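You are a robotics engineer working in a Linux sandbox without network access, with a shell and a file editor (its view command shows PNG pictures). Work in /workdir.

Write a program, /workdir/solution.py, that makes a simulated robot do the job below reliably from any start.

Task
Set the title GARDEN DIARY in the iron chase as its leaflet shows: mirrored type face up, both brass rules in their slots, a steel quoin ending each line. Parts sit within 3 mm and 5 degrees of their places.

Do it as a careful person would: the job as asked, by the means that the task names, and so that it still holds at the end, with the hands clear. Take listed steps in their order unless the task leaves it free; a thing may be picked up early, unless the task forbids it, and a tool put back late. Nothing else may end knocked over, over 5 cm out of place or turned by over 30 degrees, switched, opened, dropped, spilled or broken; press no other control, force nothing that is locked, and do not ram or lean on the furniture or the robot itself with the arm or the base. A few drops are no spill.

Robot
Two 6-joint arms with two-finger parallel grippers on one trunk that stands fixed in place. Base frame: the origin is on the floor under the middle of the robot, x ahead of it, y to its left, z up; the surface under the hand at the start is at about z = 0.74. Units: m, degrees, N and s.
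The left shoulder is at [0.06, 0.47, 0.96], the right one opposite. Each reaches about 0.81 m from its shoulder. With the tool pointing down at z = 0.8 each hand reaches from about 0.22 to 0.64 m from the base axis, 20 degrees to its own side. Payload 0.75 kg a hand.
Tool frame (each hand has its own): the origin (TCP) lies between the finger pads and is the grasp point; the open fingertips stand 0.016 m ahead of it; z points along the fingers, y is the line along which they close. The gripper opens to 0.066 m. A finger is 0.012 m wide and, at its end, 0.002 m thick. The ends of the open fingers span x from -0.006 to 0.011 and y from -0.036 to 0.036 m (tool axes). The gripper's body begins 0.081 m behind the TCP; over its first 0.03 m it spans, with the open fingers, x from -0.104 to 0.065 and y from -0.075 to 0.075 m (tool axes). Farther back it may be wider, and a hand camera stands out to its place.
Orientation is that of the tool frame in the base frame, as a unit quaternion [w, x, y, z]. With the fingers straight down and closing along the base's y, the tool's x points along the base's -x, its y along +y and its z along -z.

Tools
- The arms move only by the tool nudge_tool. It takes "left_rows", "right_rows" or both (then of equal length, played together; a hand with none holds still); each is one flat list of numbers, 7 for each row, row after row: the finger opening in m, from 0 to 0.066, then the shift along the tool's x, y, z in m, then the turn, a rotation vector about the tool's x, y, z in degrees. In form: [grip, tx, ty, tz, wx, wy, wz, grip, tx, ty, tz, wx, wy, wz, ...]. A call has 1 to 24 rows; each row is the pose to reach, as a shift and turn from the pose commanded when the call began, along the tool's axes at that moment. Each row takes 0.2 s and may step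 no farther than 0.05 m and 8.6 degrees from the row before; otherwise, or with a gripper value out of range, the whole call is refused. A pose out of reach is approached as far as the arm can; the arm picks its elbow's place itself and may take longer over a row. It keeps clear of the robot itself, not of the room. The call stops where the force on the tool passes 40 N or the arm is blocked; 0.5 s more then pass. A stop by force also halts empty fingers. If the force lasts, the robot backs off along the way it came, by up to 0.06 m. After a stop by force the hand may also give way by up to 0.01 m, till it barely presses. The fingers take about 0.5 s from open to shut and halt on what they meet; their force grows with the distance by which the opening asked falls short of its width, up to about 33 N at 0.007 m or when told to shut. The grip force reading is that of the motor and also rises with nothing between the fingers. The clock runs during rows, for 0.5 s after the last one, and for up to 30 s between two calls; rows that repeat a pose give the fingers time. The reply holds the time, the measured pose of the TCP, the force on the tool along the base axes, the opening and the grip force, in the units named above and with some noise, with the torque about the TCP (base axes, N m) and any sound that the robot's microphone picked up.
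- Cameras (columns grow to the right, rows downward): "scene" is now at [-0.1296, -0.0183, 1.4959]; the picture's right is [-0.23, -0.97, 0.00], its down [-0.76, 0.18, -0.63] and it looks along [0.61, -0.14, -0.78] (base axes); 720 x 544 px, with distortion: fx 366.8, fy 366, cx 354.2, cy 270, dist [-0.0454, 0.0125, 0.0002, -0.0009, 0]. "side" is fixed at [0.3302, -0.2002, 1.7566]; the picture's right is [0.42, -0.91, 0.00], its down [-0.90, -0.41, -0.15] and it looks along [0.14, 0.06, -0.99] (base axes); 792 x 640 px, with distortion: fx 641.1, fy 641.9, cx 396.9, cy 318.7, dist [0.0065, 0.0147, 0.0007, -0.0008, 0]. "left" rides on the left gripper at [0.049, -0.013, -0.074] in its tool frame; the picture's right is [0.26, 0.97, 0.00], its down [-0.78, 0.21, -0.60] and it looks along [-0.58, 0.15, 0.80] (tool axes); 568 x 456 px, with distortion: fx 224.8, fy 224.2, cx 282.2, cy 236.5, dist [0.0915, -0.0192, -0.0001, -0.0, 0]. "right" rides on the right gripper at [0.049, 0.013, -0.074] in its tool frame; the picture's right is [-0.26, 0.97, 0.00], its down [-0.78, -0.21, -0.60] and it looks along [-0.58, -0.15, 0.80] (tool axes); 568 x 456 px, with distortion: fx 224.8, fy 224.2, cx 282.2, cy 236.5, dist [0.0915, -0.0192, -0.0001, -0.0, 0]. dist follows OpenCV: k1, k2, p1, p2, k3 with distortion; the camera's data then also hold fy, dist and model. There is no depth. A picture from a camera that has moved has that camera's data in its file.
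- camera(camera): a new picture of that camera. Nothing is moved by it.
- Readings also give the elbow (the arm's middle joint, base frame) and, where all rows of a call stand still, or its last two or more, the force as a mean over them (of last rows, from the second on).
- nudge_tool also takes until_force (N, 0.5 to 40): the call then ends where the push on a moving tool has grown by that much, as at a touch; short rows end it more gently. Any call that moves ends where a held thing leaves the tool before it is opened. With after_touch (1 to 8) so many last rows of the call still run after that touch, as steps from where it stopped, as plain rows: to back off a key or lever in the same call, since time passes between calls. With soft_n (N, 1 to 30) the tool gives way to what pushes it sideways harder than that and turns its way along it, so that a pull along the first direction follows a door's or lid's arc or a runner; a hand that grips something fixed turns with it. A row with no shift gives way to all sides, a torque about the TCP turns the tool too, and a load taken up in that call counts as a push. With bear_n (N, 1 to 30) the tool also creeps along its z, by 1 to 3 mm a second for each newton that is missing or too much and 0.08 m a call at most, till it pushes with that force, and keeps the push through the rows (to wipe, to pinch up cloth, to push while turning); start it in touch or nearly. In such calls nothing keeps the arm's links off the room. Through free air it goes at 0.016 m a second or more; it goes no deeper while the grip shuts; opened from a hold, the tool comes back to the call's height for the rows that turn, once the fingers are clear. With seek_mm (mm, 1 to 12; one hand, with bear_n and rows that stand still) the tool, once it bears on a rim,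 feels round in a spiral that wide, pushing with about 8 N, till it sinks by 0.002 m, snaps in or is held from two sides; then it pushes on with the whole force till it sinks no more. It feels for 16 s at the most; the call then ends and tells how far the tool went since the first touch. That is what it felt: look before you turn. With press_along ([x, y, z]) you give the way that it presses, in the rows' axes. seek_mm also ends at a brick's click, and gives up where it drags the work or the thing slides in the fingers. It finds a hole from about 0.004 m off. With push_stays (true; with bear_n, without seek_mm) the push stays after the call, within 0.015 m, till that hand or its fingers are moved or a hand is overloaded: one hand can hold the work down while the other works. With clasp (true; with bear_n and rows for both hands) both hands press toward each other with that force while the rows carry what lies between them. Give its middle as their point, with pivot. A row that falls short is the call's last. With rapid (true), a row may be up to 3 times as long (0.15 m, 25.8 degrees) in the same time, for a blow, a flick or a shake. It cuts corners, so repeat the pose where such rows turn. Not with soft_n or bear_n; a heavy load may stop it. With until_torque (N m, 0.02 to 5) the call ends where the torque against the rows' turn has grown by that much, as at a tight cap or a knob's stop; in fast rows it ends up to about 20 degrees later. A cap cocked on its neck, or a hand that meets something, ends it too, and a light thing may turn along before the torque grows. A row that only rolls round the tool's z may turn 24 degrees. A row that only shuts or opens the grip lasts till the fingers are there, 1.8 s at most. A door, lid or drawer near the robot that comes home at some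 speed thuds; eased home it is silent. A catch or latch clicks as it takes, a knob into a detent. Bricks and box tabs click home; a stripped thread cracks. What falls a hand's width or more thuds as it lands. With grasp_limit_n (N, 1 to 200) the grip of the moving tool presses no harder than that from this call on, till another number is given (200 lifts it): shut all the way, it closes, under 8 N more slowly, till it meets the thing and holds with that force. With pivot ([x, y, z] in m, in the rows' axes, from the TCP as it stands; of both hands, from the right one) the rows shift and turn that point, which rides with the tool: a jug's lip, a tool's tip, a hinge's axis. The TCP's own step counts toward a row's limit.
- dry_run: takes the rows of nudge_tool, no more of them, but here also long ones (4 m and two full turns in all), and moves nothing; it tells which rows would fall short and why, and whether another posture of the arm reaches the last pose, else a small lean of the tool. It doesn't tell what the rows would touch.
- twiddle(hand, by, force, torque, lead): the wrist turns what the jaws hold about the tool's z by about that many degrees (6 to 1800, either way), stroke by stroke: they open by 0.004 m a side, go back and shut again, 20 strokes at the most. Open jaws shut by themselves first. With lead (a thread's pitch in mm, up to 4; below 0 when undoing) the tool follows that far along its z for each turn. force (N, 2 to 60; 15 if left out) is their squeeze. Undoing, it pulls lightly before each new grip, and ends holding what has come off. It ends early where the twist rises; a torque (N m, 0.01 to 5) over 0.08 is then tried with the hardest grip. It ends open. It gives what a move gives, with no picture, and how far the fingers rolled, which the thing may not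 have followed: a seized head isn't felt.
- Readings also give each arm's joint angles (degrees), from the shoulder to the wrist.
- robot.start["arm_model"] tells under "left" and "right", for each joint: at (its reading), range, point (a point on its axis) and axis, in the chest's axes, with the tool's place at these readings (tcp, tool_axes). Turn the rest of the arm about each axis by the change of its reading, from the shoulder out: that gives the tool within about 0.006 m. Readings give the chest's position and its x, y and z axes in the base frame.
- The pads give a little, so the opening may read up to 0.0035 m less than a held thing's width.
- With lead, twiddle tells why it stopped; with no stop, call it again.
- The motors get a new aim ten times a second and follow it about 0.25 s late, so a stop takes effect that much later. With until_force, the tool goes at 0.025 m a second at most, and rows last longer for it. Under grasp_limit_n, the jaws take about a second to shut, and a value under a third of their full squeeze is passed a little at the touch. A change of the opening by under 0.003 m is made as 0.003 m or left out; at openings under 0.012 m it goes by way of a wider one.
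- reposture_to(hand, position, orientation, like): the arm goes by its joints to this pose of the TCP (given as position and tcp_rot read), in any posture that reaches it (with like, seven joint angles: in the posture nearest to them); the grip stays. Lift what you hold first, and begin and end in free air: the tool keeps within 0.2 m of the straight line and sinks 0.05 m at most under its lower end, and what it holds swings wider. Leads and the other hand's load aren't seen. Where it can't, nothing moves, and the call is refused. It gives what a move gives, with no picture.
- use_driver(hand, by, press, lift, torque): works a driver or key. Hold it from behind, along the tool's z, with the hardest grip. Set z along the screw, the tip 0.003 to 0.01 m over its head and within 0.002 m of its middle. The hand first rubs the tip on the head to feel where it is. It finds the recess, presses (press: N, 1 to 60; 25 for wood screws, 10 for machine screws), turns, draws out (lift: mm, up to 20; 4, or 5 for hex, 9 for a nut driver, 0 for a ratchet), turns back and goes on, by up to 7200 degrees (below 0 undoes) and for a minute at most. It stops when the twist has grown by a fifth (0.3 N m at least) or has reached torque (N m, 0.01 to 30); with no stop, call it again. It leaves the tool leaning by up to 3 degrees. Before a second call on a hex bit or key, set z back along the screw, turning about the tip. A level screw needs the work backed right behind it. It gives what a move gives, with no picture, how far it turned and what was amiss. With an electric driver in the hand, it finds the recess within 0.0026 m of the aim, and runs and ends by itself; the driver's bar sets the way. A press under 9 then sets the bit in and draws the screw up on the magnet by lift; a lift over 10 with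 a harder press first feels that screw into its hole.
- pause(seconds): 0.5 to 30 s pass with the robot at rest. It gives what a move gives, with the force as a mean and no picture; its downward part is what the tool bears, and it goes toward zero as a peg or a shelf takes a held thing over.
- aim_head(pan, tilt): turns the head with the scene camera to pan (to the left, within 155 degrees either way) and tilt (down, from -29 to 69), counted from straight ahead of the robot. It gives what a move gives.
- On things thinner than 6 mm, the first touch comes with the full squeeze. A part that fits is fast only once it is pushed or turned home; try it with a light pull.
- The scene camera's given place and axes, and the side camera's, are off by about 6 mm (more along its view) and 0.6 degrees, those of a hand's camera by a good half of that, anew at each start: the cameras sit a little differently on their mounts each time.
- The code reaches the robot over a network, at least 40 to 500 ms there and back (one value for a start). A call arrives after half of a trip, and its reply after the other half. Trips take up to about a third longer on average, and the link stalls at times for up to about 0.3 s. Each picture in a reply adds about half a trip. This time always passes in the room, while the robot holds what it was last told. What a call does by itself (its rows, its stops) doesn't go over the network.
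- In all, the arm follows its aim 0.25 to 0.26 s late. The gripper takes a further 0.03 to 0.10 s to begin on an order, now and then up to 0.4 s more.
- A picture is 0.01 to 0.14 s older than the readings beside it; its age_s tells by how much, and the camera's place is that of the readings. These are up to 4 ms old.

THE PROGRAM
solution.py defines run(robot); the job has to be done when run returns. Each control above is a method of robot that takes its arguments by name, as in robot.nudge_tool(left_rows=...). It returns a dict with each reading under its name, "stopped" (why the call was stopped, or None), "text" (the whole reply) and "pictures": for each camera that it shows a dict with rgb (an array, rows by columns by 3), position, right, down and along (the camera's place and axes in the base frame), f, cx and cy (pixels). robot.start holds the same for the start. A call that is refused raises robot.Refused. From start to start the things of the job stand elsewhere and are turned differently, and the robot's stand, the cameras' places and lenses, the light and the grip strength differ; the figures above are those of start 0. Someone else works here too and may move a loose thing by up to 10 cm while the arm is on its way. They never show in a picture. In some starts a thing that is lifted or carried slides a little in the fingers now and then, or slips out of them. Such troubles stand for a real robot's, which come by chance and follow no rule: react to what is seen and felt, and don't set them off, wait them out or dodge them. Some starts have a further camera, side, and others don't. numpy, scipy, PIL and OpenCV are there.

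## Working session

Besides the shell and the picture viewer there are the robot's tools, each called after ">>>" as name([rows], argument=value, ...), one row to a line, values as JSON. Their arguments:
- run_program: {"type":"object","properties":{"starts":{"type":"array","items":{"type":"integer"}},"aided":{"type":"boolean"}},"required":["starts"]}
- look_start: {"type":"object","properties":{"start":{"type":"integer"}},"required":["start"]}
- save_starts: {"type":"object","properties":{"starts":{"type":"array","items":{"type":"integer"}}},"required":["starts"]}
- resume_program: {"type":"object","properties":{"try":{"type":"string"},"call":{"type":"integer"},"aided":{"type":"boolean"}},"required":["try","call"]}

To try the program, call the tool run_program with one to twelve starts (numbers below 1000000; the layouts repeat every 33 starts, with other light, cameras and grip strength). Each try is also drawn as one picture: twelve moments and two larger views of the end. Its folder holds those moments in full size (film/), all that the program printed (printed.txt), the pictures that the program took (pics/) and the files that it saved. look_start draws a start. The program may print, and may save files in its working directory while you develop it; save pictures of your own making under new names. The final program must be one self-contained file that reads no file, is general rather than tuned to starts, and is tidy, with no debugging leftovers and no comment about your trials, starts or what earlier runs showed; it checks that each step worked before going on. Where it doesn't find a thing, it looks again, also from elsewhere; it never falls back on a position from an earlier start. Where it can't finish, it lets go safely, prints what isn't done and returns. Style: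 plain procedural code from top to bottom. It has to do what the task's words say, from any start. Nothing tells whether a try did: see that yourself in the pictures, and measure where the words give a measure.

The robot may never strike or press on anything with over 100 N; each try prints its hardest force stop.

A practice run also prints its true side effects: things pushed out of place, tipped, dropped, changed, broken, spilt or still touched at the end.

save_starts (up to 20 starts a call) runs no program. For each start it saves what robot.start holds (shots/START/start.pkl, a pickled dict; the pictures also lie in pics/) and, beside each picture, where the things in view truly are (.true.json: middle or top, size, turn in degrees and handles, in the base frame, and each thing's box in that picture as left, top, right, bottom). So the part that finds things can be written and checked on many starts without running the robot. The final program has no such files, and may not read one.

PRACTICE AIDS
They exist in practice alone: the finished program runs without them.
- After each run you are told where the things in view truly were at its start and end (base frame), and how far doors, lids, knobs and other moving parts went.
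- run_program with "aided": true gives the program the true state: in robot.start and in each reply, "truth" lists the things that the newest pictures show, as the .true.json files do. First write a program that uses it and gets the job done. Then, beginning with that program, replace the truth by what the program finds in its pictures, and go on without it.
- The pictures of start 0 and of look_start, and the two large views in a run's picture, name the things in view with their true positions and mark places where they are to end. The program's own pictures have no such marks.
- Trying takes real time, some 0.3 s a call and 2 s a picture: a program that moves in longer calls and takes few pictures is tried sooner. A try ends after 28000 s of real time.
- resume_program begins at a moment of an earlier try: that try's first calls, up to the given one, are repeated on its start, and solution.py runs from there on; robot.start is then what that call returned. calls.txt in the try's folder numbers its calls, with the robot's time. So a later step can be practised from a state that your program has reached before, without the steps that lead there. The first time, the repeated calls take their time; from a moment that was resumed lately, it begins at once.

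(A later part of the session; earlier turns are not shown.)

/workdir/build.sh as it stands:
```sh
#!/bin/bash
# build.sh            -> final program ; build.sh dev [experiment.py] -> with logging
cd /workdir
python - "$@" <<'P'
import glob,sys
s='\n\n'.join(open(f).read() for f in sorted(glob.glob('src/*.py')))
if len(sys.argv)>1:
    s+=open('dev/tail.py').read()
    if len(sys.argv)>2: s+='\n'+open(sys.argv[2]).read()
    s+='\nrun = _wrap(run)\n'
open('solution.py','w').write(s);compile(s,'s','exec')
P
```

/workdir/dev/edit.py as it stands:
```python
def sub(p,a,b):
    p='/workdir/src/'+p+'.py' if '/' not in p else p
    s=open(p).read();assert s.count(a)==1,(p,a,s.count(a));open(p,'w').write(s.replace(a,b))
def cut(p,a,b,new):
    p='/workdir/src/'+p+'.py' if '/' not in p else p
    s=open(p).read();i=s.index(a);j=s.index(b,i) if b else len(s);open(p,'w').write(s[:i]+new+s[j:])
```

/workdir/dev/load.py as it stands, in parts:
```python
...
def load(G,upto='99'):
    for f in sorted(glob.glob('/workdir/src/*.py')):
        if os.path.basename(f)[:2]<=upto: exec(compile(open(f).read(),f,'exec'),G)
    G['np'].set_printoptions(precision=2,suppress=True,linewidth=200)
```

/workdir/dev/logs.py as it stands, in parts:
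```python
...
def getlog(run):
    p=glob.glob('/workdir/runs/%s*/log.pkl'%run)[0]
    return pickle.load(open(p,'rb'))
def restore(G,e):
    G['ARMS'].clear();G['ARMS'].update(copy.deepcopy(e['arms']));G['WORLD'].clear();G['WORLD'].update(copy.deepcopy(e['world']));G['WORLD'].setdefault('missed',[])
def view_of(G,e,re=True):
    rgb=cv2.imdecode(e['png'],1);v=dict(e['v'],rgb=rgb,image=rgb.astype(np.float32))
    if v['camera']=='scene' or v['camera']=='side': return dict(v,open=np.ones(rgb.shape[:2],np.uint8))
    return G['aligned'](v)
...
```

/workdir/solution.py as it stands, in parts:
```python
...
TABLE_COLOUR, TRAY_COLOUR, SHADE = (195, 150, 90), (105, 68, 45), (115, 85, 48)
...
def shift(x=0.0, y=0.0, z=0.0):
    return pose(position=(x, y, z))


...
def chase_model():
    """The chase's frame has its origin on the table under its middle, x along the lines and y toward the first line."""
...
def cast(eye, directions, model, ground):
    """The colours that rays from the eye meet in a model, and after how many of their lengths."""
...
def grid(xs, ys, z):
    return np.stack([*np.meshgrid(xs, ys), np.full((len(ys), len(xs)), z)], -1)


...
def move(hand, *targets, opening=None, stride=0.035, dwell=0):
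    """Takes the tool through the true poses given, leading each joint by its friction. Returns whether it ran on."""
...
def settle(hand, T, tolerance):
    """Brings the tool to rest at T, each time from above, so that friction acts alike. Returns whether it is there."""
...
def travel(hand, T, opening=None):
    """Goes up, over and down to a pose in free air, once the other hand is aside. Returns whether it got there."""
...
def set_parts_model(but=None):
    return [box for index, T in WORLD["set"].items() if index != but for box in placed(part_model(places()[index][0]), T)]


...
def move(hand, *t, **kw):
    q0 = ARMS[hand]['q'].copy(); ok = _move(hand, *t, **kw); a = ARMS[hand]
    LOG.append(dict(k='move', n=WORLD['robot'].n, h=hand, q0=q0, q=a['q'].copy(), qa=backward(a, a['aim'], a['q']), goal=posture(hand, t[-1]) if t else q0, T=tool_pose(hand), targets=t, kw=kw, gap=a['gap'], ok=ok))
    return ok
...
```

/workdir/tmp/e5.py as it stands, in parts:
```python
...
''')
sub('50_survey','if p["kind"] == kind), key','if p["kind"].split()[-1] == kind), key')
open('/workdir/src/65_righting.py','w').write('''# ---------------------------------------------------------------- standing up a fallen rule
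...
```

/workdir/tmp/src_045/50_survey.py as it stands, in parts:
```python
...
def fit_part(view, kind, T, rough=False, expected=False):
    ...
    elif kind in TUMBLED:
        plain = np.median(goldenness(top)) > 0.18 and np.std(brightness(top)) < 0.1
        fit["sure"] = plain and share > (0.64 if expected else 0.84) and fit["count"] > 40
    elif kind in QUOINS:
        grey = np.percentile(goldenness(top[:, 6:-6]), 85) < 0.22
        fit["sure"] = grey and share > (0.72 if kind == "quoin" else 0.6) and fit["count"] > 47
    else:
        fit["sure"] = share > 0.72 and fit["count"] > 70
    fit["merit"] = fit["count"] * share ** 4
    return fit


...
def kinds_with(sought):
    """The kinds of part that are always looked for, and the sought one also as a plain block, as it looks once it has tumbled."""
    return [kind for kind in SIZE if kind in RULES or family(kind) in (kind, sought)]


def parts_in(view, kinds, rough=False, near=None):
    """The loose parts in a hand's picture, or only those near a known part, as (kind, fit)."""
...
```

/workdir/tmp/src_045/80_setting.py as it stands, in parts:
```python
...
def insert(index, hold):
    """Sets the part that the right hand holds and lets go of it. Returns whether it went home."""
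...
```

```bash
cd /workdir && export OPENBLAS_NUM_THREADS=1 && cat > tmp/uq.py <<'E'
import sys;sys.path.insert(0,'/workdir/dev');from load import *;load(globals(),'99');from logs import *
_fp=fit_part;REC=[]
def fit_part(view,kind,T,rough=False,expected=False):
    r=_fp(view,kind,T,rough,expected);REC.append((kind,r['sure'],r['share'],r['count'],r['merit'],(view['T']@r['T'])[2,3]));return r
for r in sorted(x for a in sys.argv[1:] for x in glob.glob('/workdir/runs/%s*'%a)):
    r=os.path.basename(r);L=getlog(r)['log'];part=None
    for e in L:
        if e['k']=='in' and e['name']=='pick': part=e['a'][0]['part']
        if e['k']=='out' and e['name']=='pick': part=None
        if e['k']=='view' and part is not None and 'quoin' in part['kind']:
            restore(globals(),e);v=view_of(globals(),e);REC.clear()
            s=parts_in(v,kinds_with('quoin'),near=part)
            def best(k):
                c=[x for x in REC if x[0]==k]
                if not c: return '-'
                x=max(c,key=lambda x:(x[1],x[4]));return '%s %.2f/%d m%.0f z%.0f'%('S' if x[1] else 'n',x[2],x[3],x[4],x[5]*1000)
            print(r[9:],e['n'],e['v']['camera'][0],part['kind'][:2],'->',[k for k,_ in s],'| Q',best('quoin'),'| U',best('upended quoin'))
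E
python tmp/uq.py 045 044
```

```text
260 358 r qu -> ['quoin'] | Q S 1.00/73 m73 z746 | U n 0.46/23 m1 z744
260 383 r up -> ['upended quoin'] | Q n 0.49/51 m3 z742 | U S 0.68/58 m13 z738
260 385 r up -> ['upended quoin'] | Q n 0.47/50 m2 z739 | U S 0.67/58 m11 z737
260 390 r up -> ['upended quoin'] | Q n 0.56/39 m4 z745 | U S 0.80/67 m27 z739
260 408 r up -> ['quoin'] | Q S 1.00/69 m69 z741 | U n 0.53/37 m3 z740
260 410 r qu -> ['quoin'] | Q S 0.92/59 m43 z740 | U -
260 434 r qu -> ['quoin'] | Q S 0.96/68 m57 z739 | U n 0.77/43 m15 z735
260 458 r qu -> ['quoin'] | Q S 1.00/74 m74 z740 | U n 0.76/42 m14 z745
260 474 r qu -> ['quoin'] | Q S 1.00/79 m79 z745 | U n 0.73/45 m12 z739
260 485 r qu -> ['quoin'] | Q S 1.00/73 m73 z739 | U n 0.77/43 m15 z745
260 508 r up -> ['upended quoin'] | Q n 0.50/53 m3 z742 | U S 0.67/55 m11 z739
260 510 r up -> ['upended quoin'] | Q n 0.46/49 m2 z739 | U S 0.63/55 m9 z737
260 516 r up -> [] | Q n 0.50/37 m2 z738 | U n 0.62/39 m6 z738
260 518 r up -> [] | Q n 0.42/44 m1 z739 | U n 0.59/45 m6 z737
260 524 r up -> [] | Q n 0.50/52 m3 z742 | U n 0.59/47 m6 z738
260 526 r up -> ['upended quoin'] | Q n 0.47/50 m2 z738 | U S 0.64/56 m10 z737
260 532 r up -> [] | Q n 0.45/39 m2 z742 | U n 0.56/36 m4 z739
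260 534 r up -> [] | Q n 0.43/45 m2 z739 | U n 0.58/42 m5 z741
260 541 r up -> ['upended quoin'] | Q n 0.56/49 m5 z740 | U S 0.64/54 m9 z737
260 543 r up -> [] | Q n 0.49/51 m3 z739 | U n 0.60/52 m7 z741
260 550 r up -> ['upended quoin'] | Q n 0.53/41 m3 z738 | U S 0.66/48 m9 z738
260 552 r up -> ['upended quoin'] | Q n 0.49/51 m3 z739 | U S 0.68/51 m11 z738
260 559 r up -> [] | Q n 0.52/54 m4 z740 | U n 0.64/46 m8 z738
260 561 r up -> ['upended quoin'] | Q n 0.50/52 m3 z738 | U S 0.71/53 m13 z737
260 568 r up -> [] | Q n 0.52/54 m4 z739 | U n 0.64/47 m8 z738
260 570 r up -> ['upended quoin'] | Q n 0.50/52 m3 z739 | U S 0.71/53 m13 z738
260 577 r up -> ['upended quoin'] | Q n 0.54/56 m5 z740 | U S 0.69/50 m12 z738
260 579 r up -> ['upended quoin'] | Q n 0.48/50 m3 z739 | U S 0.65/49 m9 z739
260 586 r up -> ['upended quoin'] | Q n 0.55/57 m5 z740 | U S 0.66/48 m9 z738
260 588 r up -> ['upended quoin'] | Q n 0.49/51 m3 z738 | U S 0.68/51 m11 z737
260 595 r up -> ['upended quoin'] | Q n 0.54/56 m5 z740 | U S 0.66/48 m9 z738
260 597 r up -> [] | Q n 0.46/47 m2 z743 | U n 0.59/44 m5 z739
260 602 r up -> ['upended quoin'] | Q n 0.54/41 m3 z738 | U S 0.82/51 m23 z739
260 620 r up -> ['quoin'] | Q S 1.00/70 m70 z741 | U n 0.32/25 m0 z740
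260 622 r qu -> ['quoin'] | Q S 1.00/65 m65 z740 | U n 0.47/24 m1 z740
260 647 r qu -> ['quoin'] | Q S 0.97/69 m62 z739 | U n 0.76/42 m14 z735
260 671 r qu -> ['quoin'] | Q S 1.00/73 m73 z740 | U n 0.76/42 m14 z745
400 367 r qu -> ['quoin'] | Q S 1.00/73 m73 z744 | U n 0.76/42 m14 z751
400 385 r qu -> ['quoin'] | Q S 0.96/77 m66 z744 | U n 0.73/47 m14 z743
400 395 r qu -> ['quoin'] | Q S 1.00/73 m73 z739 | U n 0.49/29 m2 z740
401 366 r qu -> ['quoin'] | Q S 1.00/74 m74 z746 | U n 0.76/44 m15 z746
401 386 r qu -> ['quoin'] | Q S 0.99/87 m83 z750 | U S 0.77/55 m20 z746
401 400 r qu -> ['quoin'] | Q S 1.00/74 m74 z741 | U n 0.52/31 m2 z740
402 430 r qu -> ['quoin'] | Q S 1.00/95 m95 z746 | U S 0.66/58 m11 z744
402 447 l qu -> ['quoin'] | Q S 1.00/74 m74 z745 | U n 0.72/42 m12 z740
402 459 r qu -> ['quoin'] | Q S 1.00/93 m93 z740 | U n 0.74/40 m12 z744
403 402 r qu -> ['quoin'] | Q S 0.99/72 m68 z745 | U n 0.75/43 m14 z746
403 418 l qu -> ['quoin'] | Q S 0.99/73 m69 z746 | U n 0.72/41 m11 z746
403 431 r qu -> ['quoin'] | Q S 0.99/72 m68 z739 | U n 0.75/43 m14 z740
403 434 r qu -> ['quoin'] | Q S 0.99/75 m71 z736 | U n 0.77/44 m16 z744
403 443 r qu -> ['quoin'] | Q S 0.93/68 m51 z736 | U n 0.76/42 m14 z744
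404 375 r qu -> ['quoin'] | Q S 1.00/73 m73 z746 | U n 0.76/44 m15 z745
404 393 r qu -> ['upended quoin'] | Q S 0.85/100 m53 z747 | U S 0.86/100 m55 z744
404 395 r up -> ['quoin'] | Q S 0.90/133 m87 z754 | U S 0.89/115 m73 z744
404 397 r qu -> ['quoin'] | Q S 0.82/77 m35 z746 | U S 0.80/61 m25 z744
404 409 r qu -> ['quoin'] | Q S 1.00/79 m79 z742 | U n 0.53/31 m3 z740
405 381 r qu -> ['quoin'] | Q S 1.00/94 m94 z747 | U S 0.80/56 m23 z747
405 397 r qu -> ['quoin'] | Q S 0.98/93 m85 z751 | U S 0.83/72 m34 z751
405 407 r qu -> ['quoin'] | Q S 1.00/94 m94 z742 | U S 0.67/52 m10 z740
406 395 r qu -> ['quoin'] | Q S 1.00/73 m73 z746 | U n 0.65/40 m7 z751
406 413 l qu -> ['quoin'] | Q S 1.00/72 m72 z744 | U n 0.78/42 m15 z747
406 425 r qu -> ['quoin'] | Q S 0.99/73 m69 z743 | U n 0.75/44 m14 z734
407 460 r qu -> ['quoin'] | Q S 1.00/72 m72 z747 | U n 0.75/43 m14 z746
407 480 l qu -> ['quoin'] | Q S 1.00/72 m72 z746 | U n 0.77/41 m15 z750
407 492 l qu -> ['quoin'] | Q S 1.00/72 m72 z746 | U n 0.77/46 m16 z736
407 503 r qu -> ['quoin'] | Q S 0.94/88 m68 z739 | U n 0.75/41 m13 z739
407 513 r qu -> ['quoin'] | Q S 0.99/81 m77 z741 | U S 0.78/51 m19 z740
408 401 r qu -> ['quoin'] | Q S 1.00/74 m74 z745 | U n 0.50/30 m2 z744
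408 417 r qu -> ['quoin'] | Q S 1.00/71 m71 z747 | U n 0.77/41 m15 z746
408 428 r qu -> ['quoin'] | Q S 1.00/77 m77 z738 | U n 0.78/46 m17 z744
409 392 r qu -> ['quoin'] | Q S 1.00/94 m94 z745 | U S 0.82/70 m32 z740
409 416 r qu -> ['quoin'] | Q S 1.00/78 m78 z743 | U n 0.80/47 m19 z751
409 425 r qu -> ['quoin'] | Q S 1.00/94 m94 z739 | U S 0.64/50 m8 z740
410 401 r qu -> ['quoin'] | Q S 1.00/80 m80 z745 | U S 0.80/48 m20 z750
410 418 r qu -> ['quoin'] | Q S 1.00/73 m73 z745 | U n 0.78/42 m15 z745
410 429 r qu -> ['quoin'] | Q S 1.00/95 m95 z739 | U S 0.85/68 m35 z744
411 377 r qu -> ['quoin'] | Q S 1.00/94 m94 z744 | U S 0.64/50 m8 z744
411 394 l qu -> ['quoin'] | Q S 0.99/84 m80 z745 | U S 0.78/52 m19 z745
411 405 r qu -> ['quoin'] | Q S 0.93/74 m54 z734 | U S 0.80/49 m20 z741
```

```bash
cd /workdir && export OPENBLAS_NUM_THREADS=1 && python - <<'E'
import sys;sys.path.insert(0,'dev')
from edit import *
sub('50_survey','''    fit["merit"] = fit["count"] * share ** 4
''','''    fit["merit"] = fit["count"] * share ** 4 * (0.5 if kind == "upended quoin" else 1)   # a quoin's top looks like its side
''')
sub('50_survey','''    """The kinds of part that are always looked for, and the sought one also as a plain block, as it looks once it has tumbled."""''',
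'''    """The kinds of part that are always looked for, and the sought one also in the ways it may lie once it has tumbled."""''')
E
python tmp/uq.py 045_start404 | cut -c1-120; cat src/65_righting.py src/85_strays.py; grep -l truly -r runs/045_start400 | head
```

```text
404 375 r qu -> ['quoin'] | Q S 1.00/73 m73 z746 | U n 0.76/44 m7 z745
404 393 r qu -> ['quoin'] | Q S 0.85/100 m53 z747 | U S 0.86/100 m28 z744
404 395 r up -> ['quoin'] | Q S 0.90/133 m87 z754 | U S 0.89/115 m36 z744
404 397 r qu -> ['quoin'] | Q S 0.82/77 m35 z746 | U S 0.80/61 m13 z744
404 409 r qu -> ['quoin'] | Q S 1.00/79 m79 z742 | U n 0.53/31 m1 z740
# ---------------------------------------------------------------- righting a part that has slipped out of the fingers and tumbled

def ribbed_side(hand, hold):
    """Along which side of its y a held fallen rule has its ribs, as 1 or -1; a fine line, dark or bright, runs beside them."""
    face = grid(np.sign(hold[0, 3]) * np.arange(0.028, 0.068, 0.001), np.linspace(-0.01125, 0.01125, 91), SIZE["fallen rule"][2])
    here, lead = tool_pose(hand), 0
    for roll in (0, 20, -20):
        move(hand, shift(z=0.04) @ here @ spin("x", roll))
        view = look(hand)
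        pixels = project(view, apply(inverse(hold @ ARMS[hand]["mount"]), face))
        light = cv2.blur(brightness(sample(view["image"], pixels)), (13, 1))
        middle, beside = light[4:-4], np.array([light[:-8], light[8:]])
        lines = np.maximum(beside.min(0) - middle, middle - beside.max(0))
        lead += lines[-12:].max(0).mean() - lines[:12].max(0).mean()
    return 1 if lead > 0 else -1


def meeting(grips):
    """The pose of a rule in the air at which both hands hold it most easily in these grips, each from its own side, or None."""
    choices = []
    for x, y, yaw, roll in itertools.product((0.36, 0.41, 0.46), (-0.05, 0, 0.05), range(-180, 180, 20), (45, -45)):
        T = flat(x, y, TABLE + 0.13, yaw) @ spin("x", roll)
        right, left = (T @ grips[hand] for hand in HANDS)
        if max(right[2, 2], left[2, 2]) < 0 and right[1, 2] - left[1, 2] > 0.7 and all(
                reachable(hand, T @ grips[hand] @ shift(z=back), 2) for hand in HANDS for back in (0, -0.05)):
            wrists = np.degrees([posture(hand, T @ grips[hand])[4:] for hand in HANDS])
            choices.append((min(*wrists[:, 0], *190 - np.abs(wrists[:, 1])) - abs(wrap(yaw, 180)) / 2, T))
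    return max(choices, key=lambda choice: choice[0])[1] if choices else None


def hand_over(giver, hold):
    """Passes a rule that one hand holds by its top and foot to the other, which takes it by its sides.

    Returns the hand that had it last and its grip, which is None if the rule has slipped out."""
    taker = HANDS[1 - HANDS.index(giver)]
    move(giver, lifted(tool_pose(giver)), stride=0.02)
    hold = shift(z=SIZE["rule"][2] / 2) @ spin("x", 90 * ribbed_side(giver, hold)) @ shift(z=-SIZE["rule"][1] / 2) @ hold
    taking = spin("z", 180 * (hold[0, 3] < 0)) @ shift(-0.016, 0, -0.004) @ grip("rule", 0, 20)
    T = meeting({giver: hold, taker: taking})
    if T is None:
        raise Trouble("a fallen rule could not be stood up")
    for _ in range(3):
        if not (holds(giver, "rule", hold) and travel(giver, T @ hold)):
            continue
        WORLD["working"] = taker
        rule = tool_pose(giver) @ inverse(hold)
        waiting = rule @ taking @ shift(z=-0.05)
        if travel(taker, waiting, 0.034) and holds(giver, "rule", hold) and move(taker, rule @ taking, stride=0.008, dwell=1):
            truly = centred(inverse(rule) @ tool_pose(taker), taking)
            if shut_on(taker, "rule", taking):
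                move(giver, opening=0.04)
                move(giver, tool_pose(giver) @ shift(z=-0.05), stride=0.015)
                WORLD["working"] = giver
                return taker, truly
        move(taker, opening=0.034)
        move(taker, waiting, stride=0.015)
    if holds(giver, "rule", hold):
        raise Trouble("a fallen rule could not be stood up")
    return giver, None


def ridged(hold):
    """Whether the quoin in the right hand has its ridged face up; the ridges' edges are 2 mm apart."""
    across = np.arange(-0.012, 0.012, 0.0002)
    face, window = grid(np.arange(-0.006, 0.006, 0.0004), across, SIZE["quoin"][2]), np.hanning(len(across))
    here = shift(z=0.01) @ lifted(tool_pose("right"))
    for lean in (0, 15, -15):
        if not (move("right", here, here @ spin("y", lean)) and holds("right", "quoin", hold)):
            break
        view = look("right")
        light = brightness(sample(view["image"], project(view, apply(inverse(hold @ ARMS["right"]["mount"]), face)))).mean(1)
        if 2 * abs(np.average((light - light.mean()) * np.exp(2j * np.pi * across / 0.002), weights=window)) > 0.005:
            return True
    return False


def roll_over(kind, hold):
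    """Turns the block in the right hand onto its next face: takes it anew leant one way and lets go of it leant the other."""
    leant = grip(kind, 0, 44)
    part = put_down("right", kind, hold, [leant])
    if part is None or not travel("right", shift(z=HOVER) @ part["T"] @ leant, SIZE[kind][1] + 0.018):
        return
    if take("right", part, part["T"] @ leant, leant) is not None:
        put_down("right", kind, shift(z=GRIP_HEIGHT - apply(leant, PINCH)[2]) @ grip(kind, 0, -31))
# ---------------------------------------------------------------- a part that has slipped out over the chase and lies askew on it

def strangeness(view, xs, ys, z):
    """How unlike the chase and its set parts a picture looks on a level plane of the chase; nan where it can't tell."""
    view = dict(view, T=inverse(WORLD["chase"]) @ view["T"])
    colours, shown = overhead(view, xs, ys, z)
    eye = view["T"][:3, 3]
    rough = cast(eye, grid(xs, ys, z).reshape(-1, 3) - eye, chase_model() + set_parts_model(), TABLE_COLOUR)[0].reshape(colours.shape)
    light, usual = np.log(colours + 20), np.zeros(colours.shape, np.float32)
    for colour in np.unique(rough[shown], axis=0):
        alike = (rough == colour).all(-1)
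        usual[alike] = np.median(light[alike & shown], axis=0)
    miss = light - cv2.GaussianBlur(usual, (0, 0), 0.8)
    miss = np.hypot(miss.mean(2), 5 * miss.std(2))
    miss[(rough[..., None, :] == BRASS).all(-1).any(-1)] = 0   # brass glares
    return np.where(shown, miss, np.nan)


def stray_on_chase(kind):
    """Looks at the chase from several sides. Returns points of its frame that cover a part lying on it, or None."""
    find_chase()
    xs, ys = (np.arange(-half - 0.08, half + 0.08, 0.001) for half in OUTER)
    middle, maps = WORLD["chase"][:3, 3], [np.zeros((len(ys), len(xs)))]
    for x, y, yaw in ((0.04, 0.04, 0), (0.04, -0.04, 60), (0, 0, 120), (-0.04, 0.04, -60), (-0.04, -0.04, -120), (0, 0, 0)):
        T = viewpoint("right", middle + [x, y, 0.02], from_shoulder("right", middle)[1] + yaw, 0, 0.24)
        if T is not None and travel("right", T, OPEN):
            view = look("right")
            if measure_chase(view, expected=True):
                maps.append(strangeness(view, xs, ys, 0.027))
    strange, points = median_filter(np.nanmedian(maps, axis=0), 9), grid(xs, ys, 0)
    on_chase, on_table = within(np.eye(4), OUTER, points, -0.005), apply(WORLD["chase"], points)
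    for T, half in footprints() + [(tray, np.array(TRAY) / 2) for tray in WORLD["trays"].values()]:
        strange[within(T, half, on_table, 0.025) & ~on_chase] = 0
    for T in (other["T"] for other in WORLD["missed"] if other["kind"] == "stray"):
        on_chase &= ~within(T, (0.012, 0.012), on_table)
    smooth = cv2.GaussianBlur(strange * on_chase, (0, 0), 4)
    peak = np.unravel_index(smooth.argmax(), smooth.shape)
    close_by = np.linalg.norm(points - points[peak], axis=2) < (0.15 if kind == "rule" else 0.028)
    patches = binary_closing(close_by & (strange > min(0.7 * smooth[peak], 0.55)), np.ones((15, 15)))
    patches = label(binary_opening(patches, np.ones((5, 5))))[0]
    return points[patches == patches[peak]] if smooth[peak] > 0.3 and patches[peak] else None


def highest_under(points):
    """The greatest height of the chase and its set parts at these points of its frame."""
    above = np.array([0, 0, 10.0])
    return above[2] * max(0, 1 - cast(above, points.reshape(-1, 3) - above, chase_model() + set_parts_model(), TABLE_COLOUR)[1].min())


def stray_grasps(kind, points):
    """Grasps of a thing on the chase, as (pose of the tool, grip, opening); the deep ones across its narrow side first."""
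    x, y = np.linalg.eigh(np.cov(points[:, :2].T))[1][:, -1]
    choices = []
    for yaw in np.degrees(np.arctan2(y, x)) + np.arange(0, 360, 15):
        low, high = np.percentile(points @ about("z", yaw), (2, 98), axis=0)
        thing, (length, half, _) = spin("z", yaw) @ shift(*(low + high) / 2), (high - low) / 2
        alongs = np.linspace(-1, 1, 13) * (length - 0.005) if kind == "rule" else [0]
        for along, room in itertools.product(alongs, (0.008, 0.018)) if half < OPEN / 2 - 0.004 else ():
            hold, opening = shift(along) @ grip(kind), min(2 * (max(half, 0.015 * (kind != "rule")) + room), OPEN)
            paths = np.outer((1, -1), np.linspace(0.7 * half, opening / 2 + 0.009, 10)).ravel()
            depth = max(highest_under(apply(thing, grid(along + np.array([-0.009, 0, 0.009]), paths, 0))), 0.009) + 0.003
            choices.append((max(depth, STRIP) + 1.2 * half + 0.25 * abs(along) - 0.3 * room,
                            WORLD["chase"] @ shift(z=depth - GRIP_HEIGHT) @ thing @ hold, hold, opening))
    return (choice[1:] for choice in sorted(choices, key=lambda choice: choice[0]) if reachable("right", choice[1]))


def clear_chase(kind):
    """Tries to lift a part of this kind that lies askew on the chase onto the table. Returns whether one was seen there."""
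    points, ceiling, blocked = stray_on_chase(kind), np.inf, []
    if points is None:
        return False
    for T, hold, opening in stray_grasps(kind, points):
        if T[2, 3] > ceiling or any(apart(T, other) < 0.02 and abs(wrap(yaw_of(inverse(other) @ T), 180)) < 40 for other in blocked):
            continue
        if not (travel("right", shift(z=0.045) @ T, opening) and move("right", shift(z=0.02) @ T, stride=0.01) and settle("right", T, 0.003)):
            blocked.append(T)
            continue
        shut_on("right", kind, hold)
        if laden("right"):
            put_down("right", kind, hold)
            return True
        move("right", shift(z=0.045) @ T, stride=0.01)
        ceiling = T[2, 3] - 0.004   # the fingers have met over it
    WORLD["missed"].append(dict(kind="stray", T=WORLD["chase"] @ shift(*points.mean(0))))
    return True


def look_for_missing(kind, hand):
    """If fewer parts of a kind are known than are still to be set, looks for them round a hand and then on the chase."""
    near = tool_pose(hand)[:3, 3]
    for _ in range(4):
        search(kind, unset(kind), near, 0.25)
        if len(known(kind)) >= unset(kind) or not within(WORLD["chase"], OUTER, near, 0.12) or not clear_chase(kind):
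            return
        near = tool_pose("right")[:3, 3]
runs/045_start400/solution.py
```

```bash
cd /workdir && ./build.sh && cp solution.py tmp/final_046.py && cp -r src tmp/src_046 && wc -l solution.py && (python -m pyflakes solution.py 2>&1 | head); grep -n -E "open\(|pickle|import time|print\(|truth|LOG|TODO|start [0-9]" solution.py; awk '{ if (length($0)>140) print FILENAME": "FNR": "length($0) }' solution.py; python - <<'E'
import ast,re
s=open('/workdir/solution.py').read();t=ast.parse(s)
names=[n.name for n in t.body if isinstance(n,(ast.FunctionDef,ast.ClassDef))]
for n in t.body:
    if isinstance(n,ast.Assign):
        for x in ast.walk(n.targets[0]):
            if isinstance(x,ast.Name): names.append(x.id)
print('unused:',[n for n in names if len(re.findall(r'\b%s\b'%n,s))<2])
print('twice:',[n for n in set(names) if names.count(n)>1])
E
```

```text
1741 solution.py
python3.13: No module named pyflakes
1735:        print(f"Stopped before the last check: {trouble}")
1739:        print("Not set, or not seen seated:", ", ".join(f"{places()[index][0]} (part {index + 1})" for index in undone))
1741:        print("All parts are set.")
solution.py: 1578: 142
unused: ['run']
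twice: []
```

```bash
cd /workdir && python - <<'E'
import sys;sys.path.insert(0,'dev')
from edit import *
sub('85_strays','''    rough = cast(eye, grid(xs, ys, z).reshape(-1, 3) - eye, chase_model() + set_parts_model(), TABLE_COLOUR)[0].reshape(colours.shape)
''','''    directions = grid(xs, ys, z).reshape(-1, 3) - eye
    rough = cast(eye, directions, chase_model() + set_parts_model(), TABLE_COLOUR)[0].reshape(colours.shape)
''')
sub('85_strays','''        if not (travel("right", shift(z=0.045) @ T, opening) and move("right", shift(z=0.02) @ T, stride=0.01) and settle("right", T, 0.003)):
''','''        lowered = travel("right", shift(z=0.045) @ T, opening) and move("right", shift(z=0.02) @ T, stride=0.01)
        if not (lowered and settle("right", T, 0.003)):
''')
E
./build.sh && cp solution.py tmp/final_046.py && rm -rf tmp/src_046 && cp -r src tmp/src_046 && awk '{ if (length($0)>140) print FNR": "length($0) }' solution.py; diff <(cat tmp/src_045/*.py) <(cat src/*.py); python - <<'E'
import builtins,symtable
s=open('/workdir/solution.py').read();G={};exec(compile(s,'s','exec'),G)
def walk(t):
    for y in t.get_symbols():
        if y.is_global() and y.is_referenced() and y.get_name() not in G and not hasattr(builtins,y.get_name()): print('undefined',y.get_name(),t.get_name())
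    for c in t.get_children(): walk(c)
walk(symtable.symtable(s,'s','exec'));print('names ok')
E
```

```text
837c837
<     fit["merit"] = fit["count"] * share ** 4
---
>     fit["merit"] = fit["count"] * share ** 4 * (0.5 if kind == "upended quoin" else 1)   # a quoin's top looks like its side
847c847
<     """The kinds of part that are always looked for, and the sought one also as a plain block, as it looks once it has tumbled."""
---
>     """The kinds of part that are always looked for, and the sought one also in the ways it may lie once it has tumbled."""
1491c1491,1492
<     rough = cast(eye, grid(xs, ys, z).reshape(-1, 3) - eye, chase_model() + set_parts_model(), TABLE_COLOUR)[0].reshape(colours.shape)
---
>     directions = grid(xs, ys, z).reshape(-1, 3) - eye
>     rough = cast(eye, directions, chase_model() + set_parts_model(), TABLE_COLOUR)[0].reshape(colours.shape)
1558c1559,1560
<         if not (travel("right", shift(z=0.045) @ T, opening) and move("right", shift(z=0.02) @ T, stride=0.01) and settle("right", T, 0.003)):
---
>         lowered = travel("right", shift(z=0.045) @ T, opening) and move("right", shift(z=0.02) @ T, stride=0.01)
>         if not (lowered and settle("right", T, 0.003)):
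undefined kind top
undefined width top
undefined how top
undefined size top
undefined x top
undefined y top
undefined z top
names ok
```

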